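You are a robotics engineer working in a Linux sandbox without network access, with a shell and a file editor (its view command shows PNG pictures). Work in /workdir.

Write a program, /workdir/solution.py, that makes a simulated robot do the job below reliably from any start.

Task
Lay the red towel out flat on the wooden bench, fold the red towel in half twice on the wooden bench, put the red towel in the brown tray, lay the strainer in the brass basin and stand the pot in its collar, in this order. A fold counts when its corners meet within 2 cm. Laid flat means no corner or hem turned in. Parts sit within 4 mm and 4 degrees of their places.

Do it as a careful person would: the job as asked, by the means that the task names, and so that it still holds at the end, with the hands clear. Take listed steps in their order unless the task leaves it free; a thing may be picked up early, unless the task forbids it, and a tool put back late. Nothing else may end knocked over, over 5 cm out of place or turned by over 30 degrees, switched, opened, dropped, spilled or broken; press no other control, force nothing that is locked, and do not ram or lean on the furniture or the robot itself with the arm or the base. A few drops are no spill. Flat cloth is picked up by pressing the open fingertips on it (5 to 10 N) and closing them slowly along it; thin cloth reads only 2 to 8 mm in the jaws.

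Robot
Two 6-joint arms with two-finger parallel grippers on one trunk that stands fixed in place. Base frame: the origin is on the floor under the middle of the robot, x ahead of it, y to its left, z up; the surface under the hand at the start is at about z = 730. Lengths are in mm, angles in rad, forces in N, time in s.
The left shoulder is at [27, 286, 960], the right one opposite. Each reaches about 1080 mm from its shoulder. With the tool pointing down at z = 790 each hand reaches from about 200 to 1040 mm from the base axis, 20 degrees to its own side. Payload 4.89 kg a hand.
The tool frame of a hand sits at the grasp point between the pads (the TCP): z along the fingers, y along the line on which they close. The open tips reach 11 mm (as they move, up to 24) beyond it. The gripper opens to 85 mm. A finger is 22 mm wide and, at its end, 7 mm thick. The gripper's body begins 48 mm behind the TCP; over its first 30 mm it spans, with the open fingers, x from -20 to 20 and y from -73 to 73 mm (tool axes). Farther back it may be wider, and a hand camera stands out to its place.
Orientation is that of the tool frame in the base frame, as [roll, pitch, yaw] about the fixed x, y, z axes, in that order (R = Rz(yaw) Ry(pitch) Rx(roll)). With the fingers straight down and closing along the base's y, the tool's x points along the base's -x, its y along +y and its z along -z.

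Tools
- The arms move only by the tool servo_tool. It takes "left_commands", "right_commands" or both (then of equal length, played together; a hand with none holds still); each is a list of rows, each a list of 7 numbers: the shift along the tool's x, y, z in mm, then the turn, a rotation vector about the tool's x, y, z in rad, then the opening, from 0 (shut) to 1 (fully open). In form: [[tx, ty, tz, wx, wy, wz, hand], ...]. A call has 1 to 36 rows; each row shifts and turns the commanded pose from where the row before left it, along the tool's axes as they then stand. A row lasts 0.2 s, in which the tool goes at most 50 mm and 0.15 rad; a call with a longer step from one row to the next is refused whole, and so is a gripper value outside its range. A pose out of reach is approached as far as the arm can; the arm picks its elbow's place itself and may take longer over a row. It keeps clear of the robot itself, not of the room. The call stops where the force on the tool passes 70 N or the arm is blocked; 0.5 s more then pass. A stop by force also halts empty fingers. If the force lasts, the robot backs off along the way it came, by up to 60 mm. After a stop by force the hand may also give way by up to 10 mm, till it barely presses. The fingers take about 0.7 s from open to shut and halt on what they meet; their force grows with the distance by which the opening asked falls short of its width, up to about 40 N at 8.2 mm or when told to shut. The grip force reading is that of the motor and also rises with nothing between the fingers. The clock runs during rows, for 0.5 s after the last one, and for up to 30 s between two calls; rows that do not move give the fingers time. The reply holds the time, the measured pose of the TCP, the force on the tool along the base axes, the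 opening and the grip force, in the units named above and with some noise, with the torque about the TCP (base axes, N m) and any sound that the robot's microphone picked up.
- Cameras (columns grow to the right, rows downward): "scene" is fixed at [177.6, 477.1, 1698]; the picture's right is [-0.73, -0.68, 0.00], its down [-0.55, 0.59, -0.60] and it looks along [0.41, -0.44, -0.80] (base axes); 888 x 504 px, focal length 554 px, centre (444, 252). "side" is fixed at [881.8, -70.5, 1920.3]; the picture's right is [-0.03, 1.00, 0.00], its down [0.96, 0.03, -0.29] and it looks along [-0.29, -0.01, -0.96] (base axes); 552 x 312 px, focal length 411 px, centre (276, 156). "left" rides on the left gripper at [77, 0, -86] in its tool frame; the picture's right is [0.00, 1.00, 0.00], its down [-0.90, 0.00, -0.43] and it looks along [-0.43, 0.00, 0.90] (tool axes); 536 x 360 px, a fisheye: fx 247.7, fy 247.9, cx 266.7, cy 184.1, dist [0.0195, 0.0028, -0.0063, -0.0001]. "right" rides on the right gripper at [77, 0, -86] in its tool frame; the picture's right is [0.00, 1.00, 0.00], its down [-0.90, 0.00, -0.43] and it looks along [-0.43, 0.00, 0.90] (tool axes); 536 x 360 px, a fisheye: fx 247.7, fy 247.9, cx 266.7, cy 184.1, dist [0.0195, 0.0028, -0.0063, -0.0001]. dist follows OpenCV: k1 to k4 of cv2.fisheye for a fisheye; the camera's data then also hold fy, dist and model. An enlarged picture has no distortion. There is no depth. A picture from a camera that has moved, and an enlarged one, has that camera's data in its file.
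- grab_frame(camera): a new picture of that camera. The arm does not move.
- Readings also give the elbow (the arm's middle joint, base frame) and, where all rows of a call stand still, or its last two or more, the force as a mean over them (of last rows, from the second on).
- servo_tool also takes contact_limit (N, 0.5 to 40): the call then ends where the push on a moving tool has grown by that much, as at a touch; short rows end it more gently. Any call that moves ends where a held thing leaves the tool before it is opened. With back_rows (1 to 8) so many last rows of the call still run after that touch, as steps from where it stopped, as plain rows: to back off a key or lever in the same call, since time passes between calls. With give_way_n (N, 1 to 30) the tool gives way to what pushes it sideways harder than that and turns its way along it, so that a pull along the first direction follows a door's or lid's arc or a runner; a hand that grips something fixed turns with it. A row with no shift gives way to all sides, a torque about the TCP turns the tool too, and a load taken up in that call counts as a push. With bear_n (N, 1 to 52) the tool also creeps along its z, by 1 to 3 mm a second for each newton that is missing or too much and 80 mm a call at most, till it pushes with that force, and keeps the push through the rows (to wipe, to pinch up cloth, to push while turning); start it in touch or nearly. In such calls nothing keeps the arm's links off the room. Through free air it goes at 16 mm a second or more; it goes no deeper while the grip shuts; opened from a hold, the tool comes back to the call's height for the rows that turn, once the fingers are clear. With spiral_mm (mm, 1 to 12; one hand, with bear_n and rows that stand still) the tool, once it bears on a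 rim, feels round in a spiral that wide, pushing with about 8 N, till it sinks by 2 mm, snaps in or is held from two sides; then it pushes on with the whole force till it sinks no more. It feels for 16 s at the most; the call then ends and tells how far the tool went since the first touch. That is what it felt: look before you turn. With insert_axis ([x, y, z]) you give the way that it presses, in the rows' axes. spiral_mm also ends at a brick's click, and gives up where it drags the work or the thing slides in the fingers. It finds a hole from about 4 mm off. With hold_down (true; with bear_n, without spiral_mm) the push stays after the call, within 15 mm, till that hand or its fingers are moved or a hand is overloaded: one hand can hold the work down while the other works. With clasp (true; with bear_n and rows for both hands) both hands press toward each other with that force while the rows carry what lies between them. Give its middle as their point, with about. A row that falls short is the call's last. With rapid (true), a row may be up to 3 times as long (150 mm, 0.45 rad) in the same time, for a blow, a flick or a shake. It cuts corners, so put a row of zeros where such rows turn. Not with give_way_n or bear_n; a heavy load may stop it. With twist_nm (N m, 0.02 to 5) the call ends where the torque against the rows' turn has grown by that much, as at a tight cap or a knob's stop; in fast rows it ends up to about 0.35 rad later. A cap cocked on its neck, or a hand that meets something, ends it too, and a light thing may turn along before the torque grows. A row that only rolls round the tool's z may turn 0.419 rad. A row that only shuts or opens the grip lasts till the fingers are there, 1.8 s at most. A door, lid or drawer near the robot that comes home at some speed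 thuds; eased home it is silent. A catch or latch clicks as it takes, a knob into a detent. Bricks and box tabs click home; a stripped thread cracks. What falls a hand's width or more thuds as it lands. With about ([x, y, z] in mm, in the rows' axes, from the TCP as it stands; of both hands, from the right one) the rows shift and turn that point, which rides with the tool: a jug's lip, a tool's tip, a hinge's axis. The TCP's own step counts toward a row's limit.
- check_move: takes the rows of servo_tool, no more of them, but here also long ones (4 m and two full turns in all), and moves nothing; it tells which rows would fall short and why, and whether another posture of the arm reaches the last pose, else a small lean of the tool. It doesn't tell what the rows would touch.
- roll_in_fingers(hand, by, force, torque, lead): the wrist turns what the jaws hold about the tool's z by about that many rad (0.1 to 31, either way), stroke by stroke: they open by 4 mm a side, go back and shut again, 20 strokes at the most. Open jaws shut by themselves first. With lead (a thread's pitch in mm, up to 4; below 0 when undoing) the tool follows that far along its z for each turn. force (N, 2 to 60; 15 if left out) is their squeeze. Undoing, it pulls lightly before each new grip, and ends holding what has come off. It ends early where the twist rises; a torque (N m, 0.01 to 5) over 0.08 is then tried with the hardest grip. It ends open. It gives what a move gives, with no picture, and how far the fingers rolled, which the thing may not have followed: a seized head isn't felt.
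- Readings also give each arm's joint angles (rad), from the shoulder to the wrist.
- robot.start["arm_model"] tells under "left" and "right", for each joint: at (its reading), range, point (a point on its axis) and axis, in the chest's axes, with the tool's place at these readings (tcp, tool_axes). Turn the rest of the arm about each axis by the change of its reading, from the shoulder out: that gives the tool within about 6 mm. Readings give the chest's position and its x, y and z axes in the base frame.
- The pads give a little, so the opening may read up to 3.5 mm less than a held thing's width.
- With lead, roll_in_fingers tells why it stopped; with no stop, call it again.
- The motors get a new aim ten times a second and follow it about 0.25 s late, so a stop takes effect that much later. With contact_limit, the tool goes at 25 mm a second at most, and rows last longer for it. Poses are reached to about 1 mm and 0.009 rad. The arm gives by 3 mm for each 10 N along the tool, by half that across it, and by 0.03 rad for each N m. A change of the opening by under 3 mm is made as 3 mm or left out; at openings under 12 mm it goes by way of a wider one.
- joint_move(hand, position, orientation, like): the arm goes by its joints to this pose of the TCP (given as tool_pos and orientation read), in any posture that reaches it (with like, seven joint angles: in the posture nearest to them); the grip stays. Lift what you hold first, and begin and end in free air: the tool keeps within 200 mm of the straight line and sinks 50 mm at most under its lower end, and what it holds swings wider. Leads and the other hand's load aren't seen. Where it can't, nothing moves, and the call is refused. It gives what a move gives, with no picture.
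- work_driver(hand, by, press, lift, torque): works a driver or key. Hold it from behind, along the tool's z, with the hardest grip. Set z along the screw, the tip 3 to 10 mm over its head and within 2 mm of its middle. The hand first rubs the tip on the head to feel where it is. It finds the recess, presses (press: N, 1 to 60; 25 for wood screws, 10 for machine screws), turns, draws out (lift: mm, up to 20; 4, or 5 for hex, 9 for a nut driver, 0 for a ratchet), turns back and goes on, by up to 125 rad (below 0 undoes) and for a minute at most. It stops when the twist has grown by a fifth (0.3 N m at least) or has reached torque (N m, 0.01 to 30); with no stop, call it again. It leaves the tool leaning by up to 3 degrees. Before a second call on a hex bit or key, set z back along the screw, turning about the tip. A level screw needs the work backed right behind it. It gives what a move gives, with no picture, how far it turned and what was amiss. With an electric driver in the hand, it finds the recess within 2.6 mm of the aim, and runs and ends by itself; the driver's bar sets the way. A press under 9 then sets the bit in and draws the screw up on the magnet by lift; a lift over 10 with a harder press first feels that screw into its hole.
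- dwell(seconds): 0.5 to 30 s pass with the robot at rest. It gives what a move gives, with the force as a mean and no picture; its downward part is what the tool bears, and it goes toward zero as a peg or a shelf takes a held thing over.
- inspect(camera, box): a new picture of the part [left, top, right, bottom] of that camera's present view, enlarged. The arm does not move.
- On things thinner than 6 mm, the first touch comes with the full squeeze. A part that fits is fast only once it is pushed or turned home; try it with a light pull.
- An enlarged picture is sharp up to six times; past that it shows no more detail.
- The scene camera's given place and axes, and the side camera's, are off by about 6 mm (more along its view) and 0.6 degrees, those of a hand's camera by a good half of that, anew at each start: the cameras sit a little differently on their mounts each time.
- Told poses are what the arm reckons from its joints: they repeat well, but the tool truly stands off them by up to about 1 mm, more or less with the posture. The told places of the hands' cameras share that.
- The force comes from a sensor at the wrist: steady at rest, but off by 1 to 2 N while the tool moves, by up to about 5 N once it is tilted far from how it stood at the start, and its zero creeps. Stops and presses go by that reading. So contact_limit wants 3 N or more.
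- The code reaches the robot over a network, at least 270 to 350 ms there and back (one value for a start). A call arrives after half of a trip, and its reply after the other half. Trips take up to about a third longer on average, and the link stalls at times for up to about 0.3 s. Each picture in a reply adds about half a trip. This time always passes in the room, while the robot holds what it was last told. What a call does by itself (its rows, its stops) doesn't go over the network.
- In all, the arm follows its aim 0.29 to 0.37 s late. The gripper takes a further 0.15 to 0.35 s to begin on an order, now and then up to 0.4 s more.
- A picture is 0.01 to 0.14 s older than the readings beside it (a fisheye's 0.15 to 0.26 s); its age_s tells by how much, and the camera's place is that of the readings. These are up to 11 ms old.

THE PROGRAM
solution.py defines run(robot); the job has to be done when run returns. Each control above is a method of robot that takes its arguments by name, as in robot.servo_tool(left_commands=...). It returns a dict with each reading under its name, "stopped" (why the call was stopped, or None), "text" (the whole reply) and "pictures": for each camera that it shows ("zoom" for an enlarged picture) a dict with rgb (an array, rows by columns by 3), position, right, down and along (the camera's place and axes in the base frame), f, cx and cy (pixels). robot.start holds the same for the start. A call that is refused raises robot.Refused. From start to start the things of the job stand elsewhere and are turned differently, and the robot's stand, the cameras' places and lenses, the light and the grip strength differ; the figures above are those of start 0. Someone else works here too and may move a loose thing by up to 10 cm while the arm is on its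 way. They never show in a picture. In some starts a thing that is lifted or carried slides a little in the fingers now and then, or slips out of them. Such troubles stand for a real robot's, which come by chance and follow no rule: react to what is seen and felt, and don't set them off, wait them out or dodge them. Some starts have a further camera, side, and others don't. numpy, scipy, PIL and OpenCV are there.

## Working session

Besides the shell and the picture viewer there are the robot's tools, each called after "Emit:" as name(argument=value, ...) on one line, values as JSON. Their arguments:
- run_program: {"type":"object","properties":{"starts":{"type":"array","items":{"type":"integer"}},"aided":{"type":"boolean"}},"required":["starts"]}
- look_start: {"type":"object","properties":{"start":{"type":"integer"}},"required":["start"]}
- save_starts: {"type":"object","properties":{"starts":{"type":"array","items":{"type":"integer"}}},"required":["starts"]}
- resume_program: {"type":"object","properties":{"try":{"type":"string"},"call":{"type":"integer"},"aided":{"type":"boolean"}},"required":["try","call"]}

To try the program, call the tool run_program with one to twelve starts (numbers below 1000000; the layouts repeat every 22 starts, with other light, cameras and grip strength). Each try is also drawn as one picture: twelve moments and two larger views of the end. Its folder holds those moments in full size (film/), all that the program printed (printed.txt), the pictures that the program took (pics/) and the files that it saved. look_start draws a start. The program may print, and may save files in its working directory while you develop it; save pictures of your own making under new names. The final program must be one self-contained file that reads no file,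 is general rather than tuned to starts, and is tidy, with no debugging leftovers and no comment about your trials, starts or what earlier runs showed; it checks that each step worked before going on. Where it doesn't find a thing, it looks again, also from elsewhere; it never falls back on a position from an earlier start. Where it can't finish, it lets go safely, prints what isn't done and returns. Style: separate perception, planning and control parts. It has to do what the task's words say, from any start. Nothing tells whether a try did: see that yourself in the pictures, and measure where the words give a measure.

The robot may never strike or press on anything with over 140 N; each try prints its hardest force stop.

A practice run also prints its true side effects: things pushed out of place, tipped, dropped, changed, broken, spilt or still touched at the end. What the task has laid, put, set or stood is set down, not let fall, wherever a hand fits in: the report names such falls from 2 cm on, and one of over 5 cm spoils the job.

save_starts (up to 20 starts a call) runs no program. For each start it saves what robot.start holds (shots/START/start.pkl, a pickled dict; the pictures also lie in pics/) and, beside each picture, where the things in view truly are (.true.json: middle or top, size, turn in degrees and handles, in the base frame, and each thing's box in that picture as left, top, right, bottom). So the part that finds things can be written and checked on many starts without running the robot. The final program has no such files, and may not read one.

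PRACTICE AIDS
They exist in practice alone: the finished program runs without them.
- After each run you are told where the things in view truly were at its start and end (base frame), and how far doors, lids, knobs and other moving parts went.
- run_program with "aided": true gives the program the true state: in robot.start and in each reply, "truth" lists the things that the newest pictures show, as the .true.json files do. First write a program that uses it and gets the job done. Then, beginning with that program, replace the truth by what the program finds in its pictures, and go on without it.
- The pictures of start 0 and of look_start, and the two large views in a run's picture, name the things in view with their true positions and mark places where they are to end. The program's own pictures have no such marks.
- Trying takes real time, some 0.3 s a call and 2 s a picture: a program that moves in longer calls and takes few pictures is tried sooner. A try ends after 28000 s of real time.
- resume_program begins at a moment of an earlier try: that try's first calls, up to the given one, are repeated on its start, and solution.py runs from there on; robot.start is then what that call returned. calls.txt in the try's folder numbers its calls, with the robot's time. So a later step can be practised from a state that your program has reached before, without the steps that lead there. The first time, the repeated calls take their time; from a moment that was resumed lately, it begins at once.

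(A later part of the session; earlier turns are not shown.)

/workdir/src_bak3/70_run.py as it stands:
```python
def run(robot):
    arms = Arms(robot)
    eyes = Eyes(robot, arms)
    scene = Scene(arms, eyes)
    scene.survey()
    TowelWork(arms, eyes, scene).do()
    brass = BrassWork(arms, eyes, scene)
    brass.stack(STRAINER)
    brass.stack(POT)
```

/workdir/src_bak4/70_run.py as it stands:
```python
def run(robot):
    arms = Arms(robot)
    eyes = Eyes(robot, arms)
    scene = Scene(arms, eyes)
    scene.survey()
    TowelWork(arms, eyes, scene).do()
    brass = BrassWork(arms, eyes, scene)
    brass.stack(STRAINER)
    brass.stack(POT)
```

```bash
cd /workdir; cat src/32_cloth.py
```

```text
# ---------------------------------------------------------------------------
# Planning: the towel
# ---------------------------------------------------------------------------

TRAIL = 0.6
DIAGONAL = 425.0
ROOM = 55.0
STEPS = 40


@dataclass
class Leg:
    """A straight move of one or both hands, in rows of at most step mm, and no fewer than rows."""
    goals: dict
    step: float = 44.0
    rows: int = 1


def alter(poses, **changes):
    return {hand: pose.but(**changes) for hand, pose in poses.items()}


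@dataclass(frozen=True)
class Pinch:
    """One finger stands on the cloth, bite mm inward of xy; the other sweeps the edge up to it."""
    xy: np.ndarray
    inward: np.ndarray
    bite: float = 42.0
    yaw: float = 0.0

    def turned(self, near):
        return replace(self, yaw=yaw_for(self.inward, near))

    def open(self, h):
        gap = self.bite + 15
        return Pose(self.xy + self.inward * (self.bite - gap / 2), h, self.yaw, gap=gap)

    def shut(self, h):
        return Pose(self.xy + self.inward * self.bite, h, self.yaw, gap=0.0)


def letting_go(poses):
    """Open the hands a little, without a leaning one's lower finger going down, and draw them back."""
    poses = {hand: pose.but(gap=24.0, h=pose.h + 10 * abs(pose.axes()[2, 1])) for hand, pose in poses.items()}
    return [Leg(poses, rows=3), Leg({hand: pose.backed(70) for hand, pose in poses.items()})]


def work_spot(bench, tray, parts):
    """Where both hands reach the open towel, well to the left of everything else."""
    taken = max(tray.xy[1] + tray.SIZE[1] / 2, *(part.xy[1] + part.radius + 55 for part in parts))
    return np.array([max(bench.low[0] + 230, 580), min(max(taken + 295, 40), bench.high[1] - 240)])


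def too_far_for_both(ends):
    return min(too_far('left', a.xy) + too_far('right', b.xy) for a, b in permutations(ends))


def best_hem(towel, tips):
    """The two tips most likely to be the ends of one hem, a long one if possible, or None."""
    ends = far_ends(tips)
    axis = ends[1].xy - ends[0].xy
    scores = {}
    for tip, other in permutations(tips, 2):
        a, b = tip.xy, other.xy
        if not 250 < dist(a, b) < 435 or too_far_for_both((tip, other)):
            continue
        band = np.linspace(a, b, 100)[:, None] + np.outer(np.arange(-25, 26, 2), perp(unit(b - a)))
        weave = towel.follows_weave(band, b - a)
        aside = abs((a - b) @ perp(unit(axis)))
        beside_diagonal = (np.linalg.norm(axis) > DIAGONAL and other in ends and aside > 125
                           and min(dist(a, end.xy) for end in ends) > 200)
        if beside_diagonal or (tip.cornerness > 0.35 and weave > 0.3):
            scores[tip, other] = (tip.cornerness + 0.7 * other.cornerness + 0.5 * weave + 0.5 * beside_diagonal
                                  - abs(dist(a, b) - LONG) / 300)
    return max(scores, key=scores.get, default=None)


def far_ends(tips):
    return max(combinations(tips, 2), key=lambda pair: dist(pair[0].xy, pair[1].xy))


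def fetching(towel, scene):
    """A pinch on the towel's face, as far as can be from the tray's rim and from the brass parts."""
    places = towel.view.xy[towel.view.morph(towel.mask, cv2.MORPH_ERODE, 15)]
    room = np.min([abs(scene.tray.clearance(places)), *(part.clearance(places) for part in scene.parts.values())], 0)
    return Pinch(places[np.argmax(np.minimum(room, 70) - places[:, 0] / 100)] - [12, 0], np.array([1.0, 0.0])).turned(-0.5)


def trail_path(hand, spot):
    """Hang the towel from one hand and draw it out along the bench; its tail is then a corner."""
    way = np.array([0.0, SIDE[hand]])
    top = Pose(spot - 300 * way, 520, 0.0, -way, 0.0)
    return [Leg({hand: top}), Leg({hand: top}, rows=2),
            Leg({hand: top.but(xy=spot - 200 * way, h=440)}, step=30),
            Leg({hand: top.but(xy=spot + 245 * way, h=12, lean=-TRAIL * way)}, step=35)]


class Spread:
    """Hang the towel between both hands, swing it out and lay it down toward the robot."""

    def __init__(self, pinches, spot, middle):
        self.spot = spot
        turned_over = perp(unit(pinches[0].xy + pinches[1].xy - 2 * middle))

        def cost(pair):
            left, right = (pinch.xy for pinch in pair)
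            return (right - left) @ (0.2 * turned_over + [0, 1]) + 20 * (too_far('left', left) + too_far('right', right))

        given = dict(zip(HANDS, min(permutations(pinches), key=cost)))
        turn = wrap(np.pi / 2 - heading(given['left'].xy - given['right'].xy))
        self.pinches, self.hanging, self.landing = {}, {}, {}
        for hand, pinch in given.items():
            link = unit(given[OTHER[hand]].xy - pinch.xy)
            twist = turn + wrap(heading(facing(perp(link), pinch.inward)) - heading(pinch.inward))
            slant = -SIDE[hand] * np.clip(np.arcsin(pinch.inward @ link), 0, 1.0)
            yaw, xy = yaw_for(pinch.inward), spot + [-120, 170 * SIDE[hand]]
            taking, self.hanging[hand], self.landing[hand] = untwisted(hand, [
                Pose(pinch.xy, 0.0, yaw), Pose(xy + [350, 0], 330, yaw + twist, (0.0, 0.8 * slant), 0.0),
                Pose(xy, 0.0, yaw + twist + slant, TRAIL * direction(slant), 0.0)])
            self.pinches[hand] = replace(pinch, yaw=taking.yaw)

    def both(self, poses, x, h, span):
        return {hand: pose.but(xy=self.spot + [x, SIDE[hand] * span / 2], h=h) for hand, pose in poses.items()}

    def raised(self):
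        span = dist(*(pinch.shut(0).xy for pinch in self.pinches.values()))
        return Leg(self.both(self.hanging, 60, 340, max(span - 30, 200)))

    def stretched(self):
        return Leg(self.both(self.hanging, 60, 340, 525), step=4)

    def fling(self, span):
        """The legs that get ready, the quick ones that swing the free hem out, and those that lay the held one down."""
        drop = np.clip(LONG * SHORT / (span + 55) - 38, 225, 360)
        x = 10 - drop / 2
        ready = self.both(self.hanging, x + drop - 195, drop + 70, span)
        return ([Leg(ready), Leg(ready, rows=3)],
                [Leg(self.both(self.hanging, x + drop + ahead, drop + up, span), step)
                 for ahead, up, step in ((-135, 70, 31), (75, 40, 72), (-85, -110, 75))],
                [Leg(self.both(self.landing, x + 25, 22, span), step=30), Leg(self.both(self.landing, x, 10, span), step=20)])


@dataclass
class Stroke:
    """One finger stands on the cloth; the other slides outward and back as the hand opens to these gaps.
    rise is the slope by which it goes more lightly."""
    stand: np.ndarray
    outward: np.ndarray
    gaps: np.ndarray
    rise: float = 0.0

    def ends(self):
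        return self.stand + np.outer([0, max(self.gaps)], self.outward)

    def legs(self, hand):
        yaw = yaw_for(self.outward, easy_yaw(hand, self.stand))

        def at(gap, h):
            half = gap / 2 + 7
            lean = max(0.35 / half + half / 4000, self.rise)
            return {hand: Pose(self.stand + self.outward * gap / 2, h + half * lean, yaw, self.outward * lean, gap)}

        return [Leg(at(0, 45), rows=4), Leg(at(0, 12)), Leg(at(0, -1), step=6), *(Leg(at(gap, -1)) for gap in self.gaps),
                Leg(at(self.gaps[-1], -1)), Leg(at(self.gaps[-1], 45))]


def sweeping(stand, outward, rise=0.0):
    """The stroke that sweeps out a flap that lies on top."""
    return Stroke(stand, outward, np.linspace(14, 76, 10), rise)


def uncurling(corner, outward):
    """The stroke that presses down a corner that stands up, bends it the other way and lays it out again."""
    return Stroke(corner - 49 * outward, outward, np.r_[14:47:6, 46, 46, 40:3:-6, 4, 4, 14:71:8])


def hem_to_turn(sheet, scene):
    """Pinches at the ends of the hem by which an open towel is best laid down anew."""
    corners = list(map(sheet.flap_at, sheet.CORNERS))

    def cost(k):
        ends = corners[k - 1], corners[k]
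        hindered = too_far_for_both(ends) + sum(max(0, ROOM - scene.clearance(end.xy)) for end in ends)
        return sum(max(end.depth, 27) - end.xy[0] / 25 for end in ends) + 45 * (k % 2 == 0) + 20 * hindered

    best = min(range(4), key=cost)
    return [Pinch(end.xy, unit(unit(np.sign(sheet.axes @ (sheet.towel.middle - end.xy)) @ sheet.axes) - 0.3 * end.outward))
            for end in (corners[best - 1], corners[best])]


@dataclass(frozen=True)
class Ridge:
    """Both fingers draw the cloth in alike, so that it rises to a ridge at xy."""
    xy: np.ndarray
    yaw: float

    def open(self, h):
        return Pose(self.xy, h, self.yaw, gap=38.0)

    def shut(self, h):
        return Pose(self.xy, h, self.yaw, gap=0.0)


class FirstFold:
    """Lift the towel by the ends of its long middle line, let the halves hang together before the bench and draw
    them up over its edge. The strip's right end stays on the tray's corner, where a finger can get under it."""
    ALONG = direction(np.pi / 2 - 0.06)
    WAY = -perp(ALONG)

    def __init__(self, towel, bench, tray):
        right, left = middle_line(towel, 0)
        along = unit(left - right)
        self.pinches = {hand: Ridge(xy - 18 * SIDE[hand] * along, yaw_for(perp(along), -0.5 * SIDE[hand]))
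                        for hand, xy in zip(HANDS, (left, right))}
        on_tray = tray.place([-4, 122])
        self.ends = {'right': on_tray, 'left': on_tray + (dist(left, right) - 36) * self.ALONG}
        self.middle = on_tray + 180 * self.ALONG - 55 * self.WAY
        self.edge = on_tray[0] - bench.low[0]

    def before_end(self, by, h, lean=TRAIL):
        return {hand: Pose(self.ends[hand] - by * self.WAY, h + (hand == 'right') * Tray.RIM,
                           yaw_for(self.WAY, pinch.yaw), -lean * self.WAY, 0.0) for hand, pinch in self.pinches.items()}

    def before_edge(self, h, lean):
        x = self.ends['right'][0] - self.edge - 30
        return {hand: pose.but(xy=np.array([x, pose.xy[1]]), h=h) for hand, pose in self.before_end(0, 0, lean).items()}

    def legs(self):
        return [Leg({hand: pinch.shut(175) for hand, pinch in self.pinches.items()}, step=20),
                Leg(self.before_edge(180, 0.3), step=25), Leg(self.before_edge(180, 0.3), rows=3),
                Leg(self.before_edge(75, 0.3), step=25)]

    def laid(self):
        return [Leg(self.before_end(self.edge - 40, 35), step=15), Leg(self.before_end(20, 20), step=18),
                Leg(self.before_end(0, 12), step=10)]


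class SecondFold:
    """Take the strip's raised end flat between the fingers, by its corners, and lay these on the other two."""
    LEAN = 0.95
    ALLOWANCE = np.array([0.0, 6.0])

    def __init__(self, strip, tray):
        corners = strip.corners()
        self.corner, self.goal = strip.view.raised(corners[0, 0], Tray.RIM), corners[0, 1]
        self.way, self.entry = unit(self.goal - self.corner), tray.axes()[1]
        x, y = tray.local(self.corner)
        self.possible = -150 < x < -97 and 85 < y < 125
        self.under = tray.place([max(x + 22, -87), 131])
        self.held = self.jaws(3, 28, 0.0)
        across = -perp(self.way)
        offset = np.array([across, -self.way]) @ (self.held.xy - self.corner) + self.ALLOWANCE
        self.end = Pose(self.goal + offset @ [across, self.way], 22, yaw_for(self.way), -self.LEAN * self.way, 0.0)
        self.middle = self.goal + 75 * across - 100 * self.way
        self.hand = min(HANDS, key=lambda hand: max(stretch(hand, pose) for pose in (self.held, self.end)))

    def jaws(self, ahead, h, gap=34.0):
        """The leaning hand, placed by the tip of its lower pad."""
        xy = self.under + (ahead + gap / 2 * np.cos(self.LEAN)) * self.entry
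        return Pose(xy, h + gap / 2 * np.sin(self.LEAN), yaw_for(self.entry), self.LEAN * self.entry, gap)

    def taking(self):
        low = Tray.FLOOR + 6.5
        steps = ((self.jaws(-60, 100), 44), (self.jaws(-52, low + 12), 30), (self.jaws(-52, low), 8),
                 (self.jaws(-8, low), 10), (self.jaws(0, 21), 5))
        return [*(Leg({self.hand: pose}, step) for pose, step in steps),
                Leg({self.hand: self.held}, rows=6), Leg({self.hand: self.held}, rows=2)]

    def turning(self):
        """An arc that ends to one side of the goal; the last bit then draws the upper half out smooth."""
        aside, legs = self.end.but(xy=self.end.xy - 30 * perp(self.way) - 3 * self.way), []
        for share in np.linspace(0.05, 1, 20):
            pose = self.held.toward(aside, 0.3 - 0.3 * np.cos(np.pi * share) + 0.4 * share)
            lean = self.LEAN * np.clip(1.6 - 3.2 * share, -1, 1) * self.way
            legs.append(Leg({self.hand: pose.but(h=pose.h + 135 * np.sin(np.pi * share), lean=lean)}))
        return [*legs, Leg({self.hand: self.end}, step=8)]


def stowing(packet, tray):
    """A pinch on the folded towel's spine, and the legs that draw it by that over the rim and into the tray."""
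    near, far = packet.corners()[:, 0]
    pinch = Pinch(near + 66 * unit(far - near), perp(unit(far - near)), 20.0).turned(0.0)

    def at(y, h, lean, step=15):
        return Leg({'right': Pose(tray.place([-6, y]), h, tray.yaw, lean * tray.axes()[1], 0.0)}, step)

    return pinch, [Leg({'right': pinch.shut(20)}, step=10), at(min(tray.local(pinch.xy)[1], 200), 44, 0.9),
                   at(80, 42, 0.9), at(-10, 42, 0.5), at(-80, 40, 0.3), at(-96, 15, 0.25, step=10)]
```

```bash
cd /workdir; cat src/40_control.py src/42_eyes.py src/44_scene.py
```

```text
# ---------------------------------------------------------------------------
# Control
# ---------------------------------------------------------------------------

def retry(times, step, recover):
    for remaining in reversed(range(times)):
        try:
            return step()
        except Trouble:
            recover()
            if not remaining:
                raise


class Arms:
    def __init__(self, robot, bench=None):
        self.robot, self.bench = robot, bench
        self.reading = robot.start
        self.aim = {}
        for hand in HANDS:
            xy = np.array(self.reading[hand + '_tool_pos'][:2])
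            self.aim[hand] = Pose(xy, 0.0, easy_yaw(hand, xy), gap=min(self.opening(hand), FULL_GAP))

    def opening(self, hand):
        return self.reading[hand + '_finger_gap']

    def holds(self, hand, width):
        self.reading = self.robot.dwell(seconds=1.0)
        return self.opening(hand) > width

    def force(self, hand):
        return np.array(self.reading[hand + '_wrist_force'])

    def pose(self, hand):
        axes = Rotation.from_euler('xyz', self.reading[hand + '_orientation']).as_matrix()
        tcp = np.array(self.reading[hand + '_tool_pos'])
        pose = self.aim[hand].but(yaw=easy_yaw(hand, tcp[:2])).with_axes(axes)
        return pose.shifted(tcp - pose.tcp())

    def poses(self, hands=HANDS):
        return {hand: self.pose(hand) for hand in hands}

    def waypoints(self, legs):
        way = {hand: [self.pose(hand)] for hand in HANDS if any(hand in leg.goals for leg in legs)}
        for leg in legs:
            goals = {hand: within_reach(hand, goal, self.bench) for hand, goal in leg.goals.items()}
            ends = {hand: (poses[-1], goals.get(hand, poses[-1])) for hand, poses in way.items()}
            count = leg.rows
            for start, goal in ends.values():
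                change = goal.vector() - start.vector()
                count = max(count, np.linalg.norm(change[:3]) / leg.step, dist(start.tcp(), goal.tcp()) / max(leg.step, 45),
                            (abs(change[3]) + np.hypot(*change[4:6])) / 0.14)
            count = int(np.ceil(count))
            for hand, (start, goal) in ends.items():
                way[hand] += [start.toward(goal, (k + 1) / count) for k in range(count)]
        return way

    @staticmethod
    def row(start, goal):
        back = start.axes().T
        turn = Rotation.from_matrix(back @ goal.axes()).as_rotvec()
        opening = 0.0 if goal.squeeze else np.clip(goal.gap / FULL_GAP, 0, 1)
        return [float(v) for v in (*back @ (goal.tcp() - start.tcp()), *turn, opening)]

    def go(self, *legs, **options):
        """Play the legs. Returns whether a touch that was asked for ended them."""
        way = self.waypoints([leg if isinstance(leg, Leg) else Leg(leg) for leg in legs])
        for first in range(0, max(map(len, way.values())) - 1, 36):
            part = {hand: poses[first:first + 37] for hand, poses in way.items()}
            rows = {hand + '_commands': list(map(self.row, poses, poses[1:])) for hand, poses in part.items()}
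            try:
                self.reading = self.robot.servo_tool(**rows, **options)
            except self.robot.Refused as refusal:
                raise Trouble(f'a move was refused: {refusal}') from refusal
            stopped = self.reading['stopped']
            short = 'out of reach' in self.reading['text']
            self.aim.update({hand: poses[0 if stopped or short else -1] for hand, poses in part.items()})
            if stopped and 'as much as was asked' in stopped:
                return True
            if short or stopped:
                raise Trouble(stopped or 'a pose was out of reach')
        return False

    def press(self, poses, newtons):
        """Set the fingertips down on the bench; returns the poses that push with that force."""
        free = {hand: self.force(hand)[2] for hand in poses}
        self.go(Leg(alter(poses, h=12), step=30), Leg(alter(poses, h=0.5), step=6))
        return {hand: pose.but(h=self.pose(hand).h + 0.3 * (self.force(hand)[2] - free[hand] - newtons))
                for hand, pose in poses.items()}


class Eyes:
    """The hand cameras. mount holds how far each sits off its told place: a shift, then a turn."""

    def __init__(self, robot, arms):
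        self.robot, self.arms = robot, arms
        self.mount = {hand: np.zeros(6) for hand in HANDS}
        self.first = {hand: (robot.start['pictures'][hand], arms.pose(hand)) for hand in HANDS}

    def finished(self, hand, picture):
        return dict(remounted(picture, self.mount[hand]), clear=clear_of_fingers(picture, self.arms.pose(hand)))

    def shift(self, hand, by):
        """Correct the camera's place by this much in the base frame, as the hand now stands."""
        picture, then = self.first[hand]
        axes = np.array([picture['right'], picture['down'], picture['along']])
        if np.linalg.norm(by) < 18:
            self.mount[hand][:3] += axes @ then.axes() @ self.arms.pose(hand).axes().T @ [*by, 0]

    def frame(self, hand):
        return self.finished(hand, self.robot.grab_frame(camera=hand)['pictures'][hand])

    def close_up(self, hand, points):
        """An enlarged picture that takes in these points."""
        (picture, then), now = self.first[hand], self.arms.pose(hand)
        pixels = project(picture, then.tcp() + (points - now.tcp()) @ now.axes() @ then.axes().T)
        size = np.array(picture['rgb'].shape[1::-1])
        low = np.clip(pixels.min(0), [60, 0], size - [120, 60])
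        high = np.clip(pixels.max(0), low + 60, size - [60, 0])
        reply = self.robot.inspect(camera=hand, box=[int(v) for v in (*low, *high)])
        return self.finished(hand, reply['pictures']['zoom'])


class Scene:
    """Where the bench, the tray and the brass parts were last seen."""

    def __init__(self, arms, eyes):
        self.arms, self.eyes = arms, eyes
        self.bench, self.tray, self.parts = None, None, {}

    def search(self, hand, poses, finders):
        """Look from one pose after another, till each of the finders has found its thing."""
        found = dict.fromkeys(finders)
        for pose in poses:
            self.arms.go({hand: pose})
            picture = self.eyes.frame(hand)
            found = {name: found[name] or finder(picture) for name, finder in finders.items()}
            if all(found.values()):
                return found
        raise Trouble('not in sight: the ' + ', the '.join(name for name in found if not found[name]))

    def over_bench(self, *places):
        return [eye_pose(self.bench.low + place[:2], 400, place[2]) for place in places]

    def find_bench(self):
        poses = [eye_pose(np.array(xy), 480, lean=-0.3) for xy in ((430, 330), (380, 120), (520, 540))]
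        self.bench = self.arms.bench = self.search('left', poses, {'bench': find_bench})['bench']

    def find_tray(self, *poses):
        poses = poses or self.over_bench((140, 370, 0), (250, 500, 0), (260, 300, -1))
        self.tray = self.search('right', poses, {'tray': partial(find_tray, bench=self.bench)})['tray']
        return self.tray

    def find_towel(self):
        poses = self.over_bench((300, 1020, 0), (300, 760, 0), (520, 950, 0))
        return self.search('left', poses, {'towel': partial(find_towel, bench=self.bench, tray=self.tray, res=2.0)})['towel']

    def find_parts(self, *parts):
        poses = self.over_bench((380, 350, 0), (470, 330, -1.3), (300, 480, 0), (480, 560, -1.3))
        finders = {part.name: partial(spot_part, bench=self.bench, part=part) for part in parts}
        self.parts.update(self.search('right', poses, finders))

    def survey(self):
        self.find_bench()
        self.find_parts(BASIN, STRAINER, POT)
        self.find_tray()
        first, second = (self.find_tray(eye_pose(self.tray.xy, 450, yaw)) for yaw in (-np.pi / 2, np.pi / 2))
        self.eyes.shift('right', (first.xy - second.xy) / 2)
        self.tray = replace(second, xy=(first.xy + second.xy) / 2)

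    def clearance(self, xy):
        return np.min([thing.clearance(xy) for thing in (self.tray, *self.parts.values())], 0)
```

```bash
cd /workdir; cat src/50_towel.py src/70_run.py
```

```text
# ---------------------------------------------------------------------------
# The job: the towel
# ---------------------------------------------------------------------------

class TowelWork:
    """folds: how often the towel has been folded; turns: how often the open towel was laid down anew."""

    def __init__(self, arms, eyes, scene):
        self.arms, self.eyes, self.scene, self.bench = arms, eyes, scene, scene.bench
        self.spot = self.last_held = self.last_seen = work_spot(scene.bench, scene.tray, scene.parts.values())
        self.parked = {'left': Pose(self.spot + [-60, 470], 250), 'right': Pose(self.bench.low + [280, 200], 280)}
        self.folds = self.turns = self.misses = 0

    def hand_for(self, xy):
        return 'right' if stretch('left', Pose(xy, 0.0)) > 770 or xy[1] < self.spot[1] - 250 else 'left'

    def look_at(self, xy, yaw=0.0, aside=0.0, hand=None):
        hand = hand or ('left' if xy[1] > self.spot[1] - 200 else 'right')
        self.arms.go({**self.parked, hand: eye_pose(xy + [0, aside], 500 - abs(aside) / 3, yaw)})
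        return find_towel(self.eyes.close_up(hand, circle(xy, 330)), self.bench, self.scene.tray)

    def look(self):
        towel = self.look_at(self.last_seen) or self.look_at(self.scene.find_towel().middle)
        for yaw in (0.0, np.pi / 2, -np.pi / 2):
            if towel and not towel.whole:
                towel = self.look_at((towel.outline.min(0) + towel.outline.max(0)) / 2, yaw)
        if not towel:
            raise Trouble('the towel is not in sight')
        return towel

    def calibrate(self, towel):
        """Seen from one place with the hand turned half round, the towel shifts by twice the camera's error."""
        first, second = (self.look_at(towel.middle, yaw, hand='left') for yaw in (-np.pi / 2, np.pi / 2))
        if first and second and first.whole and second.whole:
            self.eyes.shift('left', (first.middle - second.middle) / 2)

    def let_go(self, hands):
        self.arms.go(*letting_go(self.arms.poses(hands)))

    def recover(self):
        """Set down whatever is still held, and get the hands off the cloth."""
        arms = self.arms
        poses = {hand: pose for hand, pose in arms.poses().items() if arms.opening(hand) < 15 or pose.h < 40}
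        if poses:
            shift = self.spot - np.mean([pose.xy for pose in poses.values()], 0)
            if any(pose.h > 40 for pose in poses.values()):
                over = {hand: pose.but(xy=pose.xy + shift, lean=(0, 0), gap=0.0) for hand, pose in poses.items()}
                arms.go(over, alter(over, h=35))
            self.let_go(poses)

    def take(self, pinches):
        arms = self.arms
        above = {hand: pinch.open(110) for hand, pinch in pinches.items()}
        arms.go({**self.parked, **above})
        down = arms.press(above, min(12 + 5 * self.misses, 24))
        arms.go(down, Leg({hand: pinch.shut(down[hand].h) for hand, pinch in pinches.items()}, rows=10),
                {hand: pinch.shut(down[hand].h + 9) for hand, pinch in pinches.items()})
        if not all(1 < arms.opening(hand) < 14 for hand in pinches):
            self.misses += 1
            raise Trouble('the cloth was not caught')

    def trail(self, pinch, lift):
        hand = self.hand_for(pinch.xy)
        self.take({hand: pinch})
        self.arms.go({hand: pinch.shut(lift)}, *trail_path(hand, np.minimum(self.spot, self.bench.high - 310)))
        self.last_held, self.last_seen = self.arms.pose(hand).xy, self.spot
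        self.let_go([hand])

    def span(self):
        return dist(*(pose.xy for pose in self.arms.poses().values()))

    def spread(self, towel, pinches, slack):
        """Lay the towel down from these two pinches; with slack between them, draw it taut first."""
        arms, plan = self.arms, Spread(pinches, self.spot, towel.middle)
        self.take(plan.pinches)
        arms.go(alter(arms.poses(), h=90))
        if slack:
            arms.go(plan.raised())
            arms.go(plan.stretched(), contact_limit=4)
        ready, swing_out, land = plan.fling(self.span() - 15 * slack)
        arms.go(*ready)
        arms.go(*swing_out, rapid=True)
        arms.go(*land)
        self.last_seen = self.spot
        self.let_go(HANDS)

    def unfold(self, towel):
        tips = [tip for tip in towel.tips if self.scene.clearance(tip.xy) > 45 and not too_far(self.hand_for(tip.xy), tip.xy)]
        if len(tips) < 2:
            return self.trail(fetching(towel, self.scene), 430)
        hem, ends = best_hem(towel, tips), far_ends(tips)
        if hem or dist(ends[0].xy, ends[1].xy) > DIAGONAL:
            return self.spread(towel, [Pinch(tip.xy, tip.inward) for tip in hem or ends], slack=True)
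        tip = max(tips, key=lambda tip: dist(tip.xy, self.last_held) + 150 * max(0, tip.cornerness - 0.15))
        return self.trail(Pinch(tip.xy, tip.inward).turned(0.0), 120)

    def stroke(self, strokes):
        """Make those of the strokes for which there is room."""
        strokes = [stroke for stroke in strokes if self.scene.clearance(stroke.ends()).min() > 35]
        for hand in HANDS:
            legs = [leg for stroke in strokes if self.hand_for(stroke.stand) == hand for leg in stroke.legs(hand)]
            if legs:
                self.arms.go({**self.parked, **alter(legs[0].goals, h=100)}, *legs)

    def smooth(self, strokes):
        self.stroke(strokes)
        sheet = read_sheet(self.look())
        if not sheet:
            raise Trouble('the towel lies open no more')
        return sheet

    def sweep(self, sheet):
        """Sweep out the flaps on top for as long as that helps."""
        for margin in (18, 26, 18, 26):
            before, flaps = sheet, sorted(sheet.flaps_on_top()[:6], key=lambda flap: flap.xy[0])
            if flaps:
                sheet = self.smooth([sweeping(flap.xy - flap.outward * (max(flap.depth, 22) + margin), flap.outward)
                                     for flap in flaps])
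            if before.missing - sheet.missing <= 0.3 * sum(flap.depth for flap in flaps):
                break
        return sheet

    def curls(self, towel, height):
        """A stroke for each corner that stands higher than this."""
        views = [self.look_at(towel.middle, aside=aside) for aside in (180, -180)]
        if not all(view and view.whole for view in views):
            raise Trouble('the towel is not where it was')
        standing = corner_heights(*views, parallax=360 / 440) > height
        return list(map(uncurling, towel.corners()[standing], towel.diagonals()[standing]))

    def flatten(self, sheet):
        """Smooth the open towel. Returns it as it then lies, and whether that is flat and in place for folding."""
        sheet, leeway = self.sweep(sheet), min(self.turns, 5)
        if sheet.worst > 24 or abs(sheet.axes[1][1]) < 0.95 or dist(sheet.towel.middle, self.spot) > 70:
            return sheet, False
        curls = self.curls(sheet.towel, 11)
        for _ in range(2):
            if curls:
                sheet = self.smooth(curls)
                curls = self.curls(sheet.towel, 14 + leeway)
        return sheet, not curls and sheet.worst < 10 + leeway

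    def fold_once(self, towel):
        self.scene.find_tray()
        plan = FirstFold(towel, self.bench, self.scene.tray)
        self.take(plan.pinches)
        self.arms.go(*plan.legs(), *plan.laid())
        self.folds, self.last_seen = 1, plan.middle
        self.let_go(HANDS)

    def fold_again(self, strip):
        plan, self.folds = SecondFold(strip, self.scene.tray), 0
        if not plan.possible:
            raise Trouble('the end of the strip does not lie on the rim')
        self.arms.go({OTHER[plan.hand]: self.parked[OTHER[plan.hand]]}, *plan.taking())
        if self.arms.opening(plan.hand) <= 1:
            raise Trouble('the cloth was not caught')
        self.arms.go(*plan.turning())
        self.folds, self.last_seen = 2, plan.middle
        self.let_go([plan.hand])

    def stow(self, packet):
        self.scene.find_tray()
        pinch, legs = stowing(packet, self.scene.tray)
        self.take({'right': pinch})
        self.arms.go(*legs)
        self.last_seen = self.scene.tray.xy
        self.let_go(['right'])
        self.scene.find_tray()

    def step(self):
        """Look at the towel and do the next thing that it needs. Returns whether it lies folded in the tray."""
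        towel = self.look()
        if self.folds and not is_folded(towel, self.folds):
            self.folds = 0
        if self.folds == 2:
            if self.scene.tray.clearance(towel.outline).max() < -6:
                return True
            self.stow(towel)
        elif self.folds:
            self.fold_again(towel)
        elif sheet := read_sheet(towel):
            sheet, flat = self.flatten(sheet)
            if flat:
                self.fold_once(sheet.towel)
            else:
                self.turns += 1
                self.spread(sheet.towel, hem_to_turn(sheet, self.scene), slack=False)
        else:
            self.unfold(towel)
        return False

    def do(self):
        self.calibrate(self.look())
        for _ in range(STEPS):
            try:
                if self.step():
                    return
            except Trouble:
                self.recover()
        raise Trouble('the towel would not go as it should')


# ---------------------------------------------------------------------------
# The job as a whole
# ---------------------------------------------------------------------------

def run(robot):
    arms = Arms(robot)
    eyes = Eyes(robot, arms)
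    scene = Scene(arms, eyes)
    brass = BrassWork(arms, eyes, scene)
    steps = [('finding the things', scene.survey),
             ('folding the towel and putting it in the tray', lambda: TowelWork(arms, eyes, scene).do()),
             ('laying the strainer in the basin', partial(brass.stack, STRAINER)),
             ('standing the pot in its collar', partial(brass.stack, POT))]
    for done, (_, step) in enumerate(steps):
        try:
            step()
        except Trouble as trouble:
            print(f'Stopped: {trouble}. Not done: ' + '; '.join(name for name, _ in steps[done:]) + '.')
            return
```

```bash
cd /workdir; cat src/24_brass.py src/34_stack.py src/60_brass.py
```

```text
# ---------------------------------------------------------------------------
# Perception: the brass parts
# ---------------------------------------------------------------------------

@dataclass(frozen=True)
class Part:
    """A round part. profile: radius and height from the foot up; seat and grip: the heights at
    which it bears the next part and to which the fingertips go; upset: its tilt when it has fallen."""
    name: str
    profile: tuple
    seat: float = 0.0
    grip: float = 0.0
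    upset: float = 0.0
    foot: tuple = (0.0, 0.0, 0.0)
    lean: tuple = (0.0, 0.0)

    @property
    def height(self):
        return self.profile[-1][1]

    @property
    def radius(self):
        return max(self.profile)[0]

    @property
    def middle(self):
        return self.on_axis(max(self.profile)[1])

    @property
    def xy(self):
        return self.middle[:2]

    def place(self, points):
        return self.foot + points @ swing(self.lean).T

    def on_axis(self, height):
        return self.place(np.array([0, 0, height]))

    def clearance(self, xy):
        return np.linalg.norm(xy - self.xy, axis=-1) - self.radius

    def put(self, middle, lean):
        part = replace(self, lean=np.array(lean, float))
        return replace(part, foot=part.foot + (middle - part.middle))

    def seated_in(self, base):
        return replace(self, foot=base.on_axis(base.seat), lean=base.lean)

    def rings(self):
        profile = np.vstack([np.linspace(a, b, int(dist(a, b) / 4) + 1, endpoint=False)
                             for a, b in zip(self.profile, self.profile[1:])] + [self.profile[-1]])
        return np.array([circle(np.zeros(2), radius, height - BENCH_Z, 90) for radius, height in profile])

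    def surface(self):
        return self.place(np.vstack(self.rings()))


BASIN = Part('basin', ((56.8, 0), (61.5, 6.9), (68.1, 27.3), (69.2, 40)), seat=32)
STRAINER = Part('strainer', ((64, 0), (65.2, 2.8), (28.6, 2.8), (28.6, 18)), seat=3, grip=5, upset=0.35)
POT = Part('pot', ((23.2, 0), (25.2, 16.3), (35.6, 30.3), (39.9, 44.2), (36.5, 58.9), (21, 73.8), (20.7, 88.6),
                   (26.9, 96)), grip=71, upset=1.5)


def spot_part(picture, bench, part):
    """The part roughly where a picture from above shows it, or None."""
    h = max(part.profile)[1] + 4
    view = Map(picture, bench.low, bench.high, 2.0, h)
    brass = ndimage.binary_fill_holes((view.yellow > view.wood()[2] + 0.25) | (view.rgb[..., 1] > 228))
    score, xy = view.best_match(brass, part.put(np.zeros(3), (0, 0)).clearance)
    return part.put(at_height(xy, h), (0, 0)) if score > 0.55 else None


def upsets(part):
    """The ways in which a part that has fallen about there may lie."""
    h = 3 + part.radius * np.sin(part.upset)
    return [part.put(at_height(part.xy, h), part.upset * way) for way in direction(np.arange(0, 6.2, np.pi / 6))]


def silhouette(part, picture):
    """The part's points that make its outline in a picture: in its own frame, in pixels, and the way out there."""
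    rings = part.rings()
    pixels = project(picture, part.place(rings))
    outward = unit(np.roll(pixels, 1, 1) - np.roll(pixels, -1, 1))[..., ::-1] * [1, -1]
    outward *= np.sign((outward * (pixels - pixels.mean(1, keepdims=True))).sum(-1, keepdims=True))
    fine = (pixels - pixels.min((0, 1))) * 980 / np.ptp(pixels, axis=(0, 1)).max() + 10.5
    body = np.zeros((1000, 1000), np.uint8)
    for band in zip(fine, fine[1:]):
        cv2.fillConvexPoly(body, cv2.convexHull(np.vstack(band).astype(np.int32)), 1)
    column, row = np.moveaxis((fine + 2 * outward).astype(int), -1, 0)
    keep = (body[row, column] == 0) & sees(picture, pixels + 4 * outward) & sees(picture, pixels - 4 * outward)
    return rings[keep], pixels[keep], outward[keep]


def brass_edges(picture, pixels, outward, reach):
    """How far outward of these pixels, within reach, the brass ends, and whether it is seen to end at all."""
    yellow = colour_layers(picture['rgb'])[2]
    yellow = np.clip(yellow - np.percentile(yellow[picture['clear'] > 0], 40), 0.08, 0.45)
    steps = np.arange(-reach - 3, reach + 3.1, 0.5)
    line = (pixels[:, None] + steps[:, None] * outward[:, None]).astype(np.float32)

    def slope(layer, blur):
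        return ndimage.gaussian_filter1d(cv2.remap(layer, line, None, cv2.INTER_LINEAR), blur, axis=1, order=1)

    fall = -slope(yellow, 3) * sees(picture, line + 3 * outward[:, None]) * (1 - 0.4 * abs(steps) / steps[-1])
    rough = steps[np.argmax(fall, 1)]
    change = (slope(picture['rgb'].astype(np.float32), 1.5) ** 2).sum(-1) * (abs(steps - rough[:, None]) < 3.1)
    return (change ** 2 @ steps) / ((change ** 2).sum(1) + 1e-9), fall.max(1) > 0.015


def match_outline(part, picture, reach):
    """Points of the part's outline, the pixels where the brass ends near them, and the way out in mm a pixel."""
    size = dist(picture['position'], part.on_axis(part.height / 2)) / picture['f']
    points, pixels, outward = silhouette(part, picture)
    if len(points) < 20:
        raise Trouble(f'the {part.name} is out of view')
    offset, found = brass_edges(picture, pixels, outward, reach / size)
    return points, pixels + offset[:, None] * outward, size * outward * found[:, None]


@dataclass
class Fit:
    """share: how much of the part's outline the pictures bear out."""
    part: Part
    share: float
    mount: np.ndarray = None


def fit_part(part, pictures, with_mount=False):
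    """Move the part till its outline lies on the brass in all pictures; with_mount, the camera on its hand too."""
    leeway = np.array([10, 10, 3, 0.1, 0.1] + with_mount * [3.5, 3.5, 3.5, 0.006, 0.006, 0.006])

    def state(change):
        views = [remounted(picture, change[5:]) for picture in pictures] if with_mount else pictures
        return part.put(part.middle + change[:3], part.lean + change[3:5]), views

    def misses(change):
        moved, views = state(change)
        return [((project(view, moved.place(points)) - edge) * outward).sum(1)
                for view, (points, edge, outward) in zip(views, matches)]

    def cost(change, outlier):
        return np.r_[outlier * np.arctan(np.concatenate(misses(change)) / outlier), change / leeway]

    change = np.zeros(len(leeway))
    for reach in (14, 14, 7, 3, 2):
        moved, views = state(change)
        matches = [match_outline(moved, view, reach) for view in views]
        change = optimize.least_squares(cost, change, args=(reach / 3,), x_scale=leeway, max_nfev=15).x
    share = min(((abs(miss) < 1) & outward.any(1)).mean() for miss, (_, _, outward) in zip(misses(change), matches))
    return Fit(state(change)[0], share, change[5:])


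def still_there(part, picture):
    return match_outline(part, picture, 5)[2].any(1).mean() > 0.4


def fit_collar(strainer, pictures):
    """The strainer shifted to where the bright rim of its collar is; in the basin it has no outline of its own."""
    shifts = np.stack(np.meshgrid(*[np.arange(-8, 8.1, 0.8)] * 3), -1).reshape(-1, 3)
    rings = np.array([circle(np.zeros(2), radius, strainer.height - BENCH_Z, 36) for radius in (24.9, 27.3, 29.7)])
    ridge = np.zeros(len(shifts))
    for picture in pictures:
        pixels = project(picture, strainer.place(rings)[:, None] + shifts[:, None])
        inner, rim, outer = ndimage.map_coordinates(colour_layers(picture['rgb'])[0], pixels.T[::-1], order=1).T
        ridge += np.clip(rim - np.maximum(inner, outer), 0, 0.25).mean(1)
    return Fit(replace(strainer, foot=strainer.foot + shifts[np.argmax(ridge)]), 4 * ridge.max() / len(pictures))


# ---------------------------------------------------------------------------
# Planning: the brass parts
# ---------------------------------------------------------------------------

def place_of(part, basin):
    strainer = STRAINER.seated_in(basin)
    return strainer if part.name == strainer.name else part.seated_in(strainer)


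def in_line(part, others, yaw):
    """By how many mm the other parts reach into a slanting view of this one."""
    line = part.xy + np.outer([-90, 90], direction(yaw))
    return sum(max(0, part.radius + 10 - other.clearance(line).min()) for other in others)


def side_views(part, others, bench):
    """Two poses of the right hand that see the part at a slant, clearly and about square to each other."""
    middle = part.on_axis(part.height / 2)
    slant = 0.75 + (middle[2] - BENCH_Z) / 350
    poses = [eye_pose(middle[:2], 290 * np.cos(slant), yaw, slant, slant - 0.45).shifted([0, 0, middle[2] - BENCH_Z])
             for yaw in np.arange(-2.2, 0.9, 0.2)]

    def cost(pair):
        unfit = sum(abs(overreach('right', pose)) + (pose.yaw > 0.1 and pose.camera()[1] < bench.low[1] + 200)
                    for pose in pair)
        return 1000 * unfit + sum(in_line(part, others, pose.yaw) for pose in pair) + 60 * np.cos(pair[0].yaw - pair[1].yaw) ** 2

    return min(combinations(poses, 2), key=cost)


def grip_pose(part, others):
    """The open fingers round the part's top, along its axis."""
    yaw = min(np.arange(-1.8, 0.9, 0.2), key=lambda yaw: in_line(part, others, yaw) + 5 * abs(yaw + 0.4))
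    x, y, z = part.on_axis(part.grip)
    return Pose(np.array([x, y]), z - BENCH_Z, yaw, part.lean, 80.0)


def carried(part, start, end):
    """Where a held part is once the hand has gone from start to end."""
    turn = end.axes() @ start.axes().T
    return replace(part, foot=end.tcp() + turn @ (part.foot - start.tcp()),
                   lean=start.with_axes(turn @ swing(part.lean) @ TOOL_DOWN).lean)


def pose_to_set(part, pose, goal):
    """The pose in which the hand that now holds the part would hold it like goal."""
    turned = pose.tipped(np.subtract(goal.lean, part.lean))
    return turned.shifted(goal.foot - carried(part, pose, turned).foot)


def round_about(pose):
    """The pose, then those close round it, for a part that stops on the rim of its place."""
    ways = direction(np.pi / 3 * np.array([0, 3, 1, 4, 2, 5]))
    return [pose, *(pose.shifted(pose.axes()[:, :2] @ (3.5 * way)) for way in ways)]


def way_round(start, goal, radius, others):
    """Places by way of which a load of this radius passes the other parts."""
    line, places = np.linspace(start, goal, 30)[3:-3], []
    for other in others:
        nearest = line[np.argmin(other.clearance(line))]
        lacking = radius + 22 - other.clearance(nearest)
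        if lacking > 0:
            places.append(nearest + lacking * unit(nearest - other.xy))
    return places


def righting(pot):
    """The grip across the lip of a pot that lies on its side, then the poses that turn it upright in the air."""
    x, y, z = pot.on_axis(pot.height)
    footward, tilt = unit(pot.lean), np.hypot(*pot.lean)
    plans = []
    for angle, flip, turn in product((0.9, 1.15), (-np.pi, 0, np.pi), np.arange(-3, 3.1, 0.5)):
        grip = Pose(np.array([x, y]), z - BENCH_Z, heading(footward) + flip, (tilt - angle) * footward, 80.0).backed(-17)
        poses = [pose_to_set(pot, grip, pot.put(at_height(pot.xy, 66), share * pot.lean)) for share in (1, 0.7, 0.35, 0)]
        last, spin = poses[-1], Rotation.from_euler('z', turn).as_matrix()
        plans.append([grip, *poses, last.but(yaw=last.yaw + turn, lean=spin[:2, :2] @ last.lean)])

    def cost(poses):
        unfit = sum(abs(overreach('right', pose)) + (abs(wrist_roll('right', pose)) > 2.85) for pose in poses)
        return 10 * unfit + 0.2 * abs(poses[-1].yaw - poses[-2].yaw) + np.hypot(*poses[-1].lean)

    return min(plans, key=cost)


# ---------------------------------------------------------------------------
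# The job: the brass parts
# ---------------------------------------------------------------------------

class BrassWork:
    """The right hand does all of this."""

    def __init__(self, arms, eyes, scene):
        self.arms, self.eyes, self.scene, self.parts = arms, eyes, scene, scene.parts
        self.calibrated = False

    def pose(self):
        return self.arms.pose('right')

    def go(self, *poses, step=44.0, rows=1, **options):
        return self.arms.go(*(Leg({'right': pose}, step, rows) for pose in poses), **options)

    def others(self, *parts):
        return [other for other in self.parts.values() if all(other.clearance(part.xy) > 0 for part in parts)]

    def pictures_of(self, part):
        pictures, middle = [], part.on_axis(part.height / 2)
        for pose in side_views(part, self.others(part), self.scene.bench):
            self.go(pose)
            pictures.append(self.eyes.close_up('right', middle + 1.5 * (part.surface() - middle)))
        return pictures

    def measured(self, part, pictures, least=0.4, may_be_upset=False):
        best = fit_part(part, pictures)
        if best.share < least and may_be_upset:
            best = max((fit_part(guess, pictures) for guess in upsets(part)), key=lambda fit: fit.share)
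        if best.share < least:
            raise Trouble(f'the {part.name} is not where it was')
        return best.part

    def hover(self, grip):
        """Bring the open hand near this grip and take a picture from there."""
        over = grip.backed(55)
        self.go(over.but(h=max(over.h, 145)), over)
        return self.eyes.frame('right')

    def calibrate(self):
        strainer = self.parts['strainer']
        pictures = [*self.pictures_of(strainer), self.hover(grip_pose(strainer, self.others(strainer)))]
        self.go(self.pose().but(h=145))
        fit = fit_part(strainer, pictures, with_mount=True)
        if fit.share < 0.5 or np.linalg.norm(fit.mount[:3]) > 20:
            raise Trouble('the strainer is not where it was')
        self.parts['strainer'], self.calibrated = fit.part, True
        self.eyes.mount['right'] += fit.mount

    def grip(self, part, pose):
        width = 2 * part.profile[-1][0]
        if self.go(pose, step=5, contact_limit=6):
            raise Trouble(f'the fingers met the {part.name} from above')
        self.go(pose.but(gap=width), pose.but(gap=width, squeeze=True), rows=3)
        if abs(self.arms.opening('right') - width) > 5:
            raise Trouble(f'the {part.name} was not caught')

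    def lift(self, part, z):
        """Raise the held part till its foot is at z, and level it. Returns where it then is."""
        start = self.pose()
        goal = replace(part, foot=np.array([*part.foot[:2], z]), lean=np.zeros(2))
        self.go(start.shifted([0, 0, (z - part.foot[2]) / 2]), pose_to_set(part, start, goal), step=20)
        return carried(part, start, self.pose())

    def carry(self, part, pose, others):
        start = self.pose()
        places = [*way_round(start.xy, pose.xy, part.radius, others), pose.xy]
        self.go(*(start.but(xy=xy) for xy in places), pose, step=25)

    def lower(self, pose):
        if not self.go(pose, step=3, contact_limit=5):
            raise Trouble('there is nothing to set the part on')

    def let_go(self):
        pose = self.pose().but(gap=80.0, squeeze=False)
        self.go(pose.backed(5), rows=4)
        self.go(pose.backed(50), pose.backed(50).but(h=max(pose.h + 50, 145)))

    def stand_up(self, pot):
        grip, *turning = righting(pot)
        self.measured(pot, [self.hover(grip)])
        self.grip(pot, grip)
        self.go(*(pose.but(gap=self.pose().gap, squeeze=True) for pose in turning), step=20)
        self.lower(self.pose().shifted([0, 0, -35]))
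        self.let_go()

    def held_above(self, part, z):
        """Lift the part and see how it sits in the fingers. One picture cannot tell a slight lean."""
        seen = self.measured(self.lift(part, z), [self.eyes.frame('right')])
        if np.hypot(*seen.lean) < 0.07:
            seen = seen.put(seen.middle, (0, 0))
        return self.lift(seen, z) if seen.foot[2] < z - 5 else seen

    def set_into(self, part, base, others):
        depth = base.height - base.seat
        held = self.held_above(part, base.surface()[:, 2].max() + 4 + part.height - part.grip)
        seated = pose_to_set(held, self.pose(), part.seated_in(base))
        self.carry(part, seated.backed(depth + 6), others)
        if not still_there(self.parts['basin'], self.eyes.frame('right')):
            raise Trouble('the basin is not where it was')
        for pose in round_about(seated):
            self.go(pose.backed(depth + 6), step=5)
            self.lower(pose.backed(-7))
            if self.pose().h < seated.h + depth / 2:
                return self.let_go()
            self.go(self.pose().backed(6), step=5)
        raise Trouble(f'the {part.name} would not go into the {base.name}')

    def check_seat(self, part):
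        """Look at the part in its place. If it sits askew, grip it again."""
        basin = self.parts['basin']
        pictures = self.pictures_of(basin if part is STRAINER else place_of(part, basin))
        goal = place_of(part, self.measured(basin, pictures, 0.2))
        fit = (fit_collar if part is STRAINER else fit_part)(goal, pictures)
        if fit.share < 0.2:
            raise Trouble(f'the {part.name} is not seen in its place')
        self.parts[part.name] = fit.part
        if dist(fit.part.foot, goal.foot) > 3.2 or dist(fit.part.lean, goal.lean) > 0.06:
            grip = grip_pose(fit.part, [])
            self.hover(grip)
            self.grip(part, grip)
            raise Trouble(f'the {part.name} sits askew')

    def try_to_stack(self, part):
        self.scene.find_parts(*{BASIN, part, POT})
        if not self.calibrated:
            self.calibrate()
        pictures = self.pictures_of(self.parts['basin'])
        basin = self.parts['basin'] = self.measured(self.parts['basin'], pictures)
        base = basin if part is STRAINER else fit_collar(place_of(STRAINER, basin), pictures).part
        pictures = self.pictures_of(self.parts[part.name])
        loose = self.measured(self.parts[part.name], pictures, may_be_upset=True)
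        if np.hypot(*loose.lean) > 0.8:
            self.stand_up(loose)
            raise Trouble(f'the {part.name} had fallen over')
        grip, others = grip_pose(loose, self.others(loose)), self.others(loose, base)
        loose = self.measured(loose, [*pictures, self.hover(grip)])
        self.grip(loose, grip)
        taken = self.pose()
        try:
            self.set_into(loose, base, others)
            self.check_seat(part)
        except Trouble:
            if self.pose().squeeze and self.arms.holds('right', 20):
                self.go(self.pose().backed(25), step=10)
                self.carry(part, taken.backed(35), others)
                self.lower(taken.backed(-15))
            raise

    def stack(self, part):
        retry(7, partial(self.try_to_stack, part), self.let_go)
```

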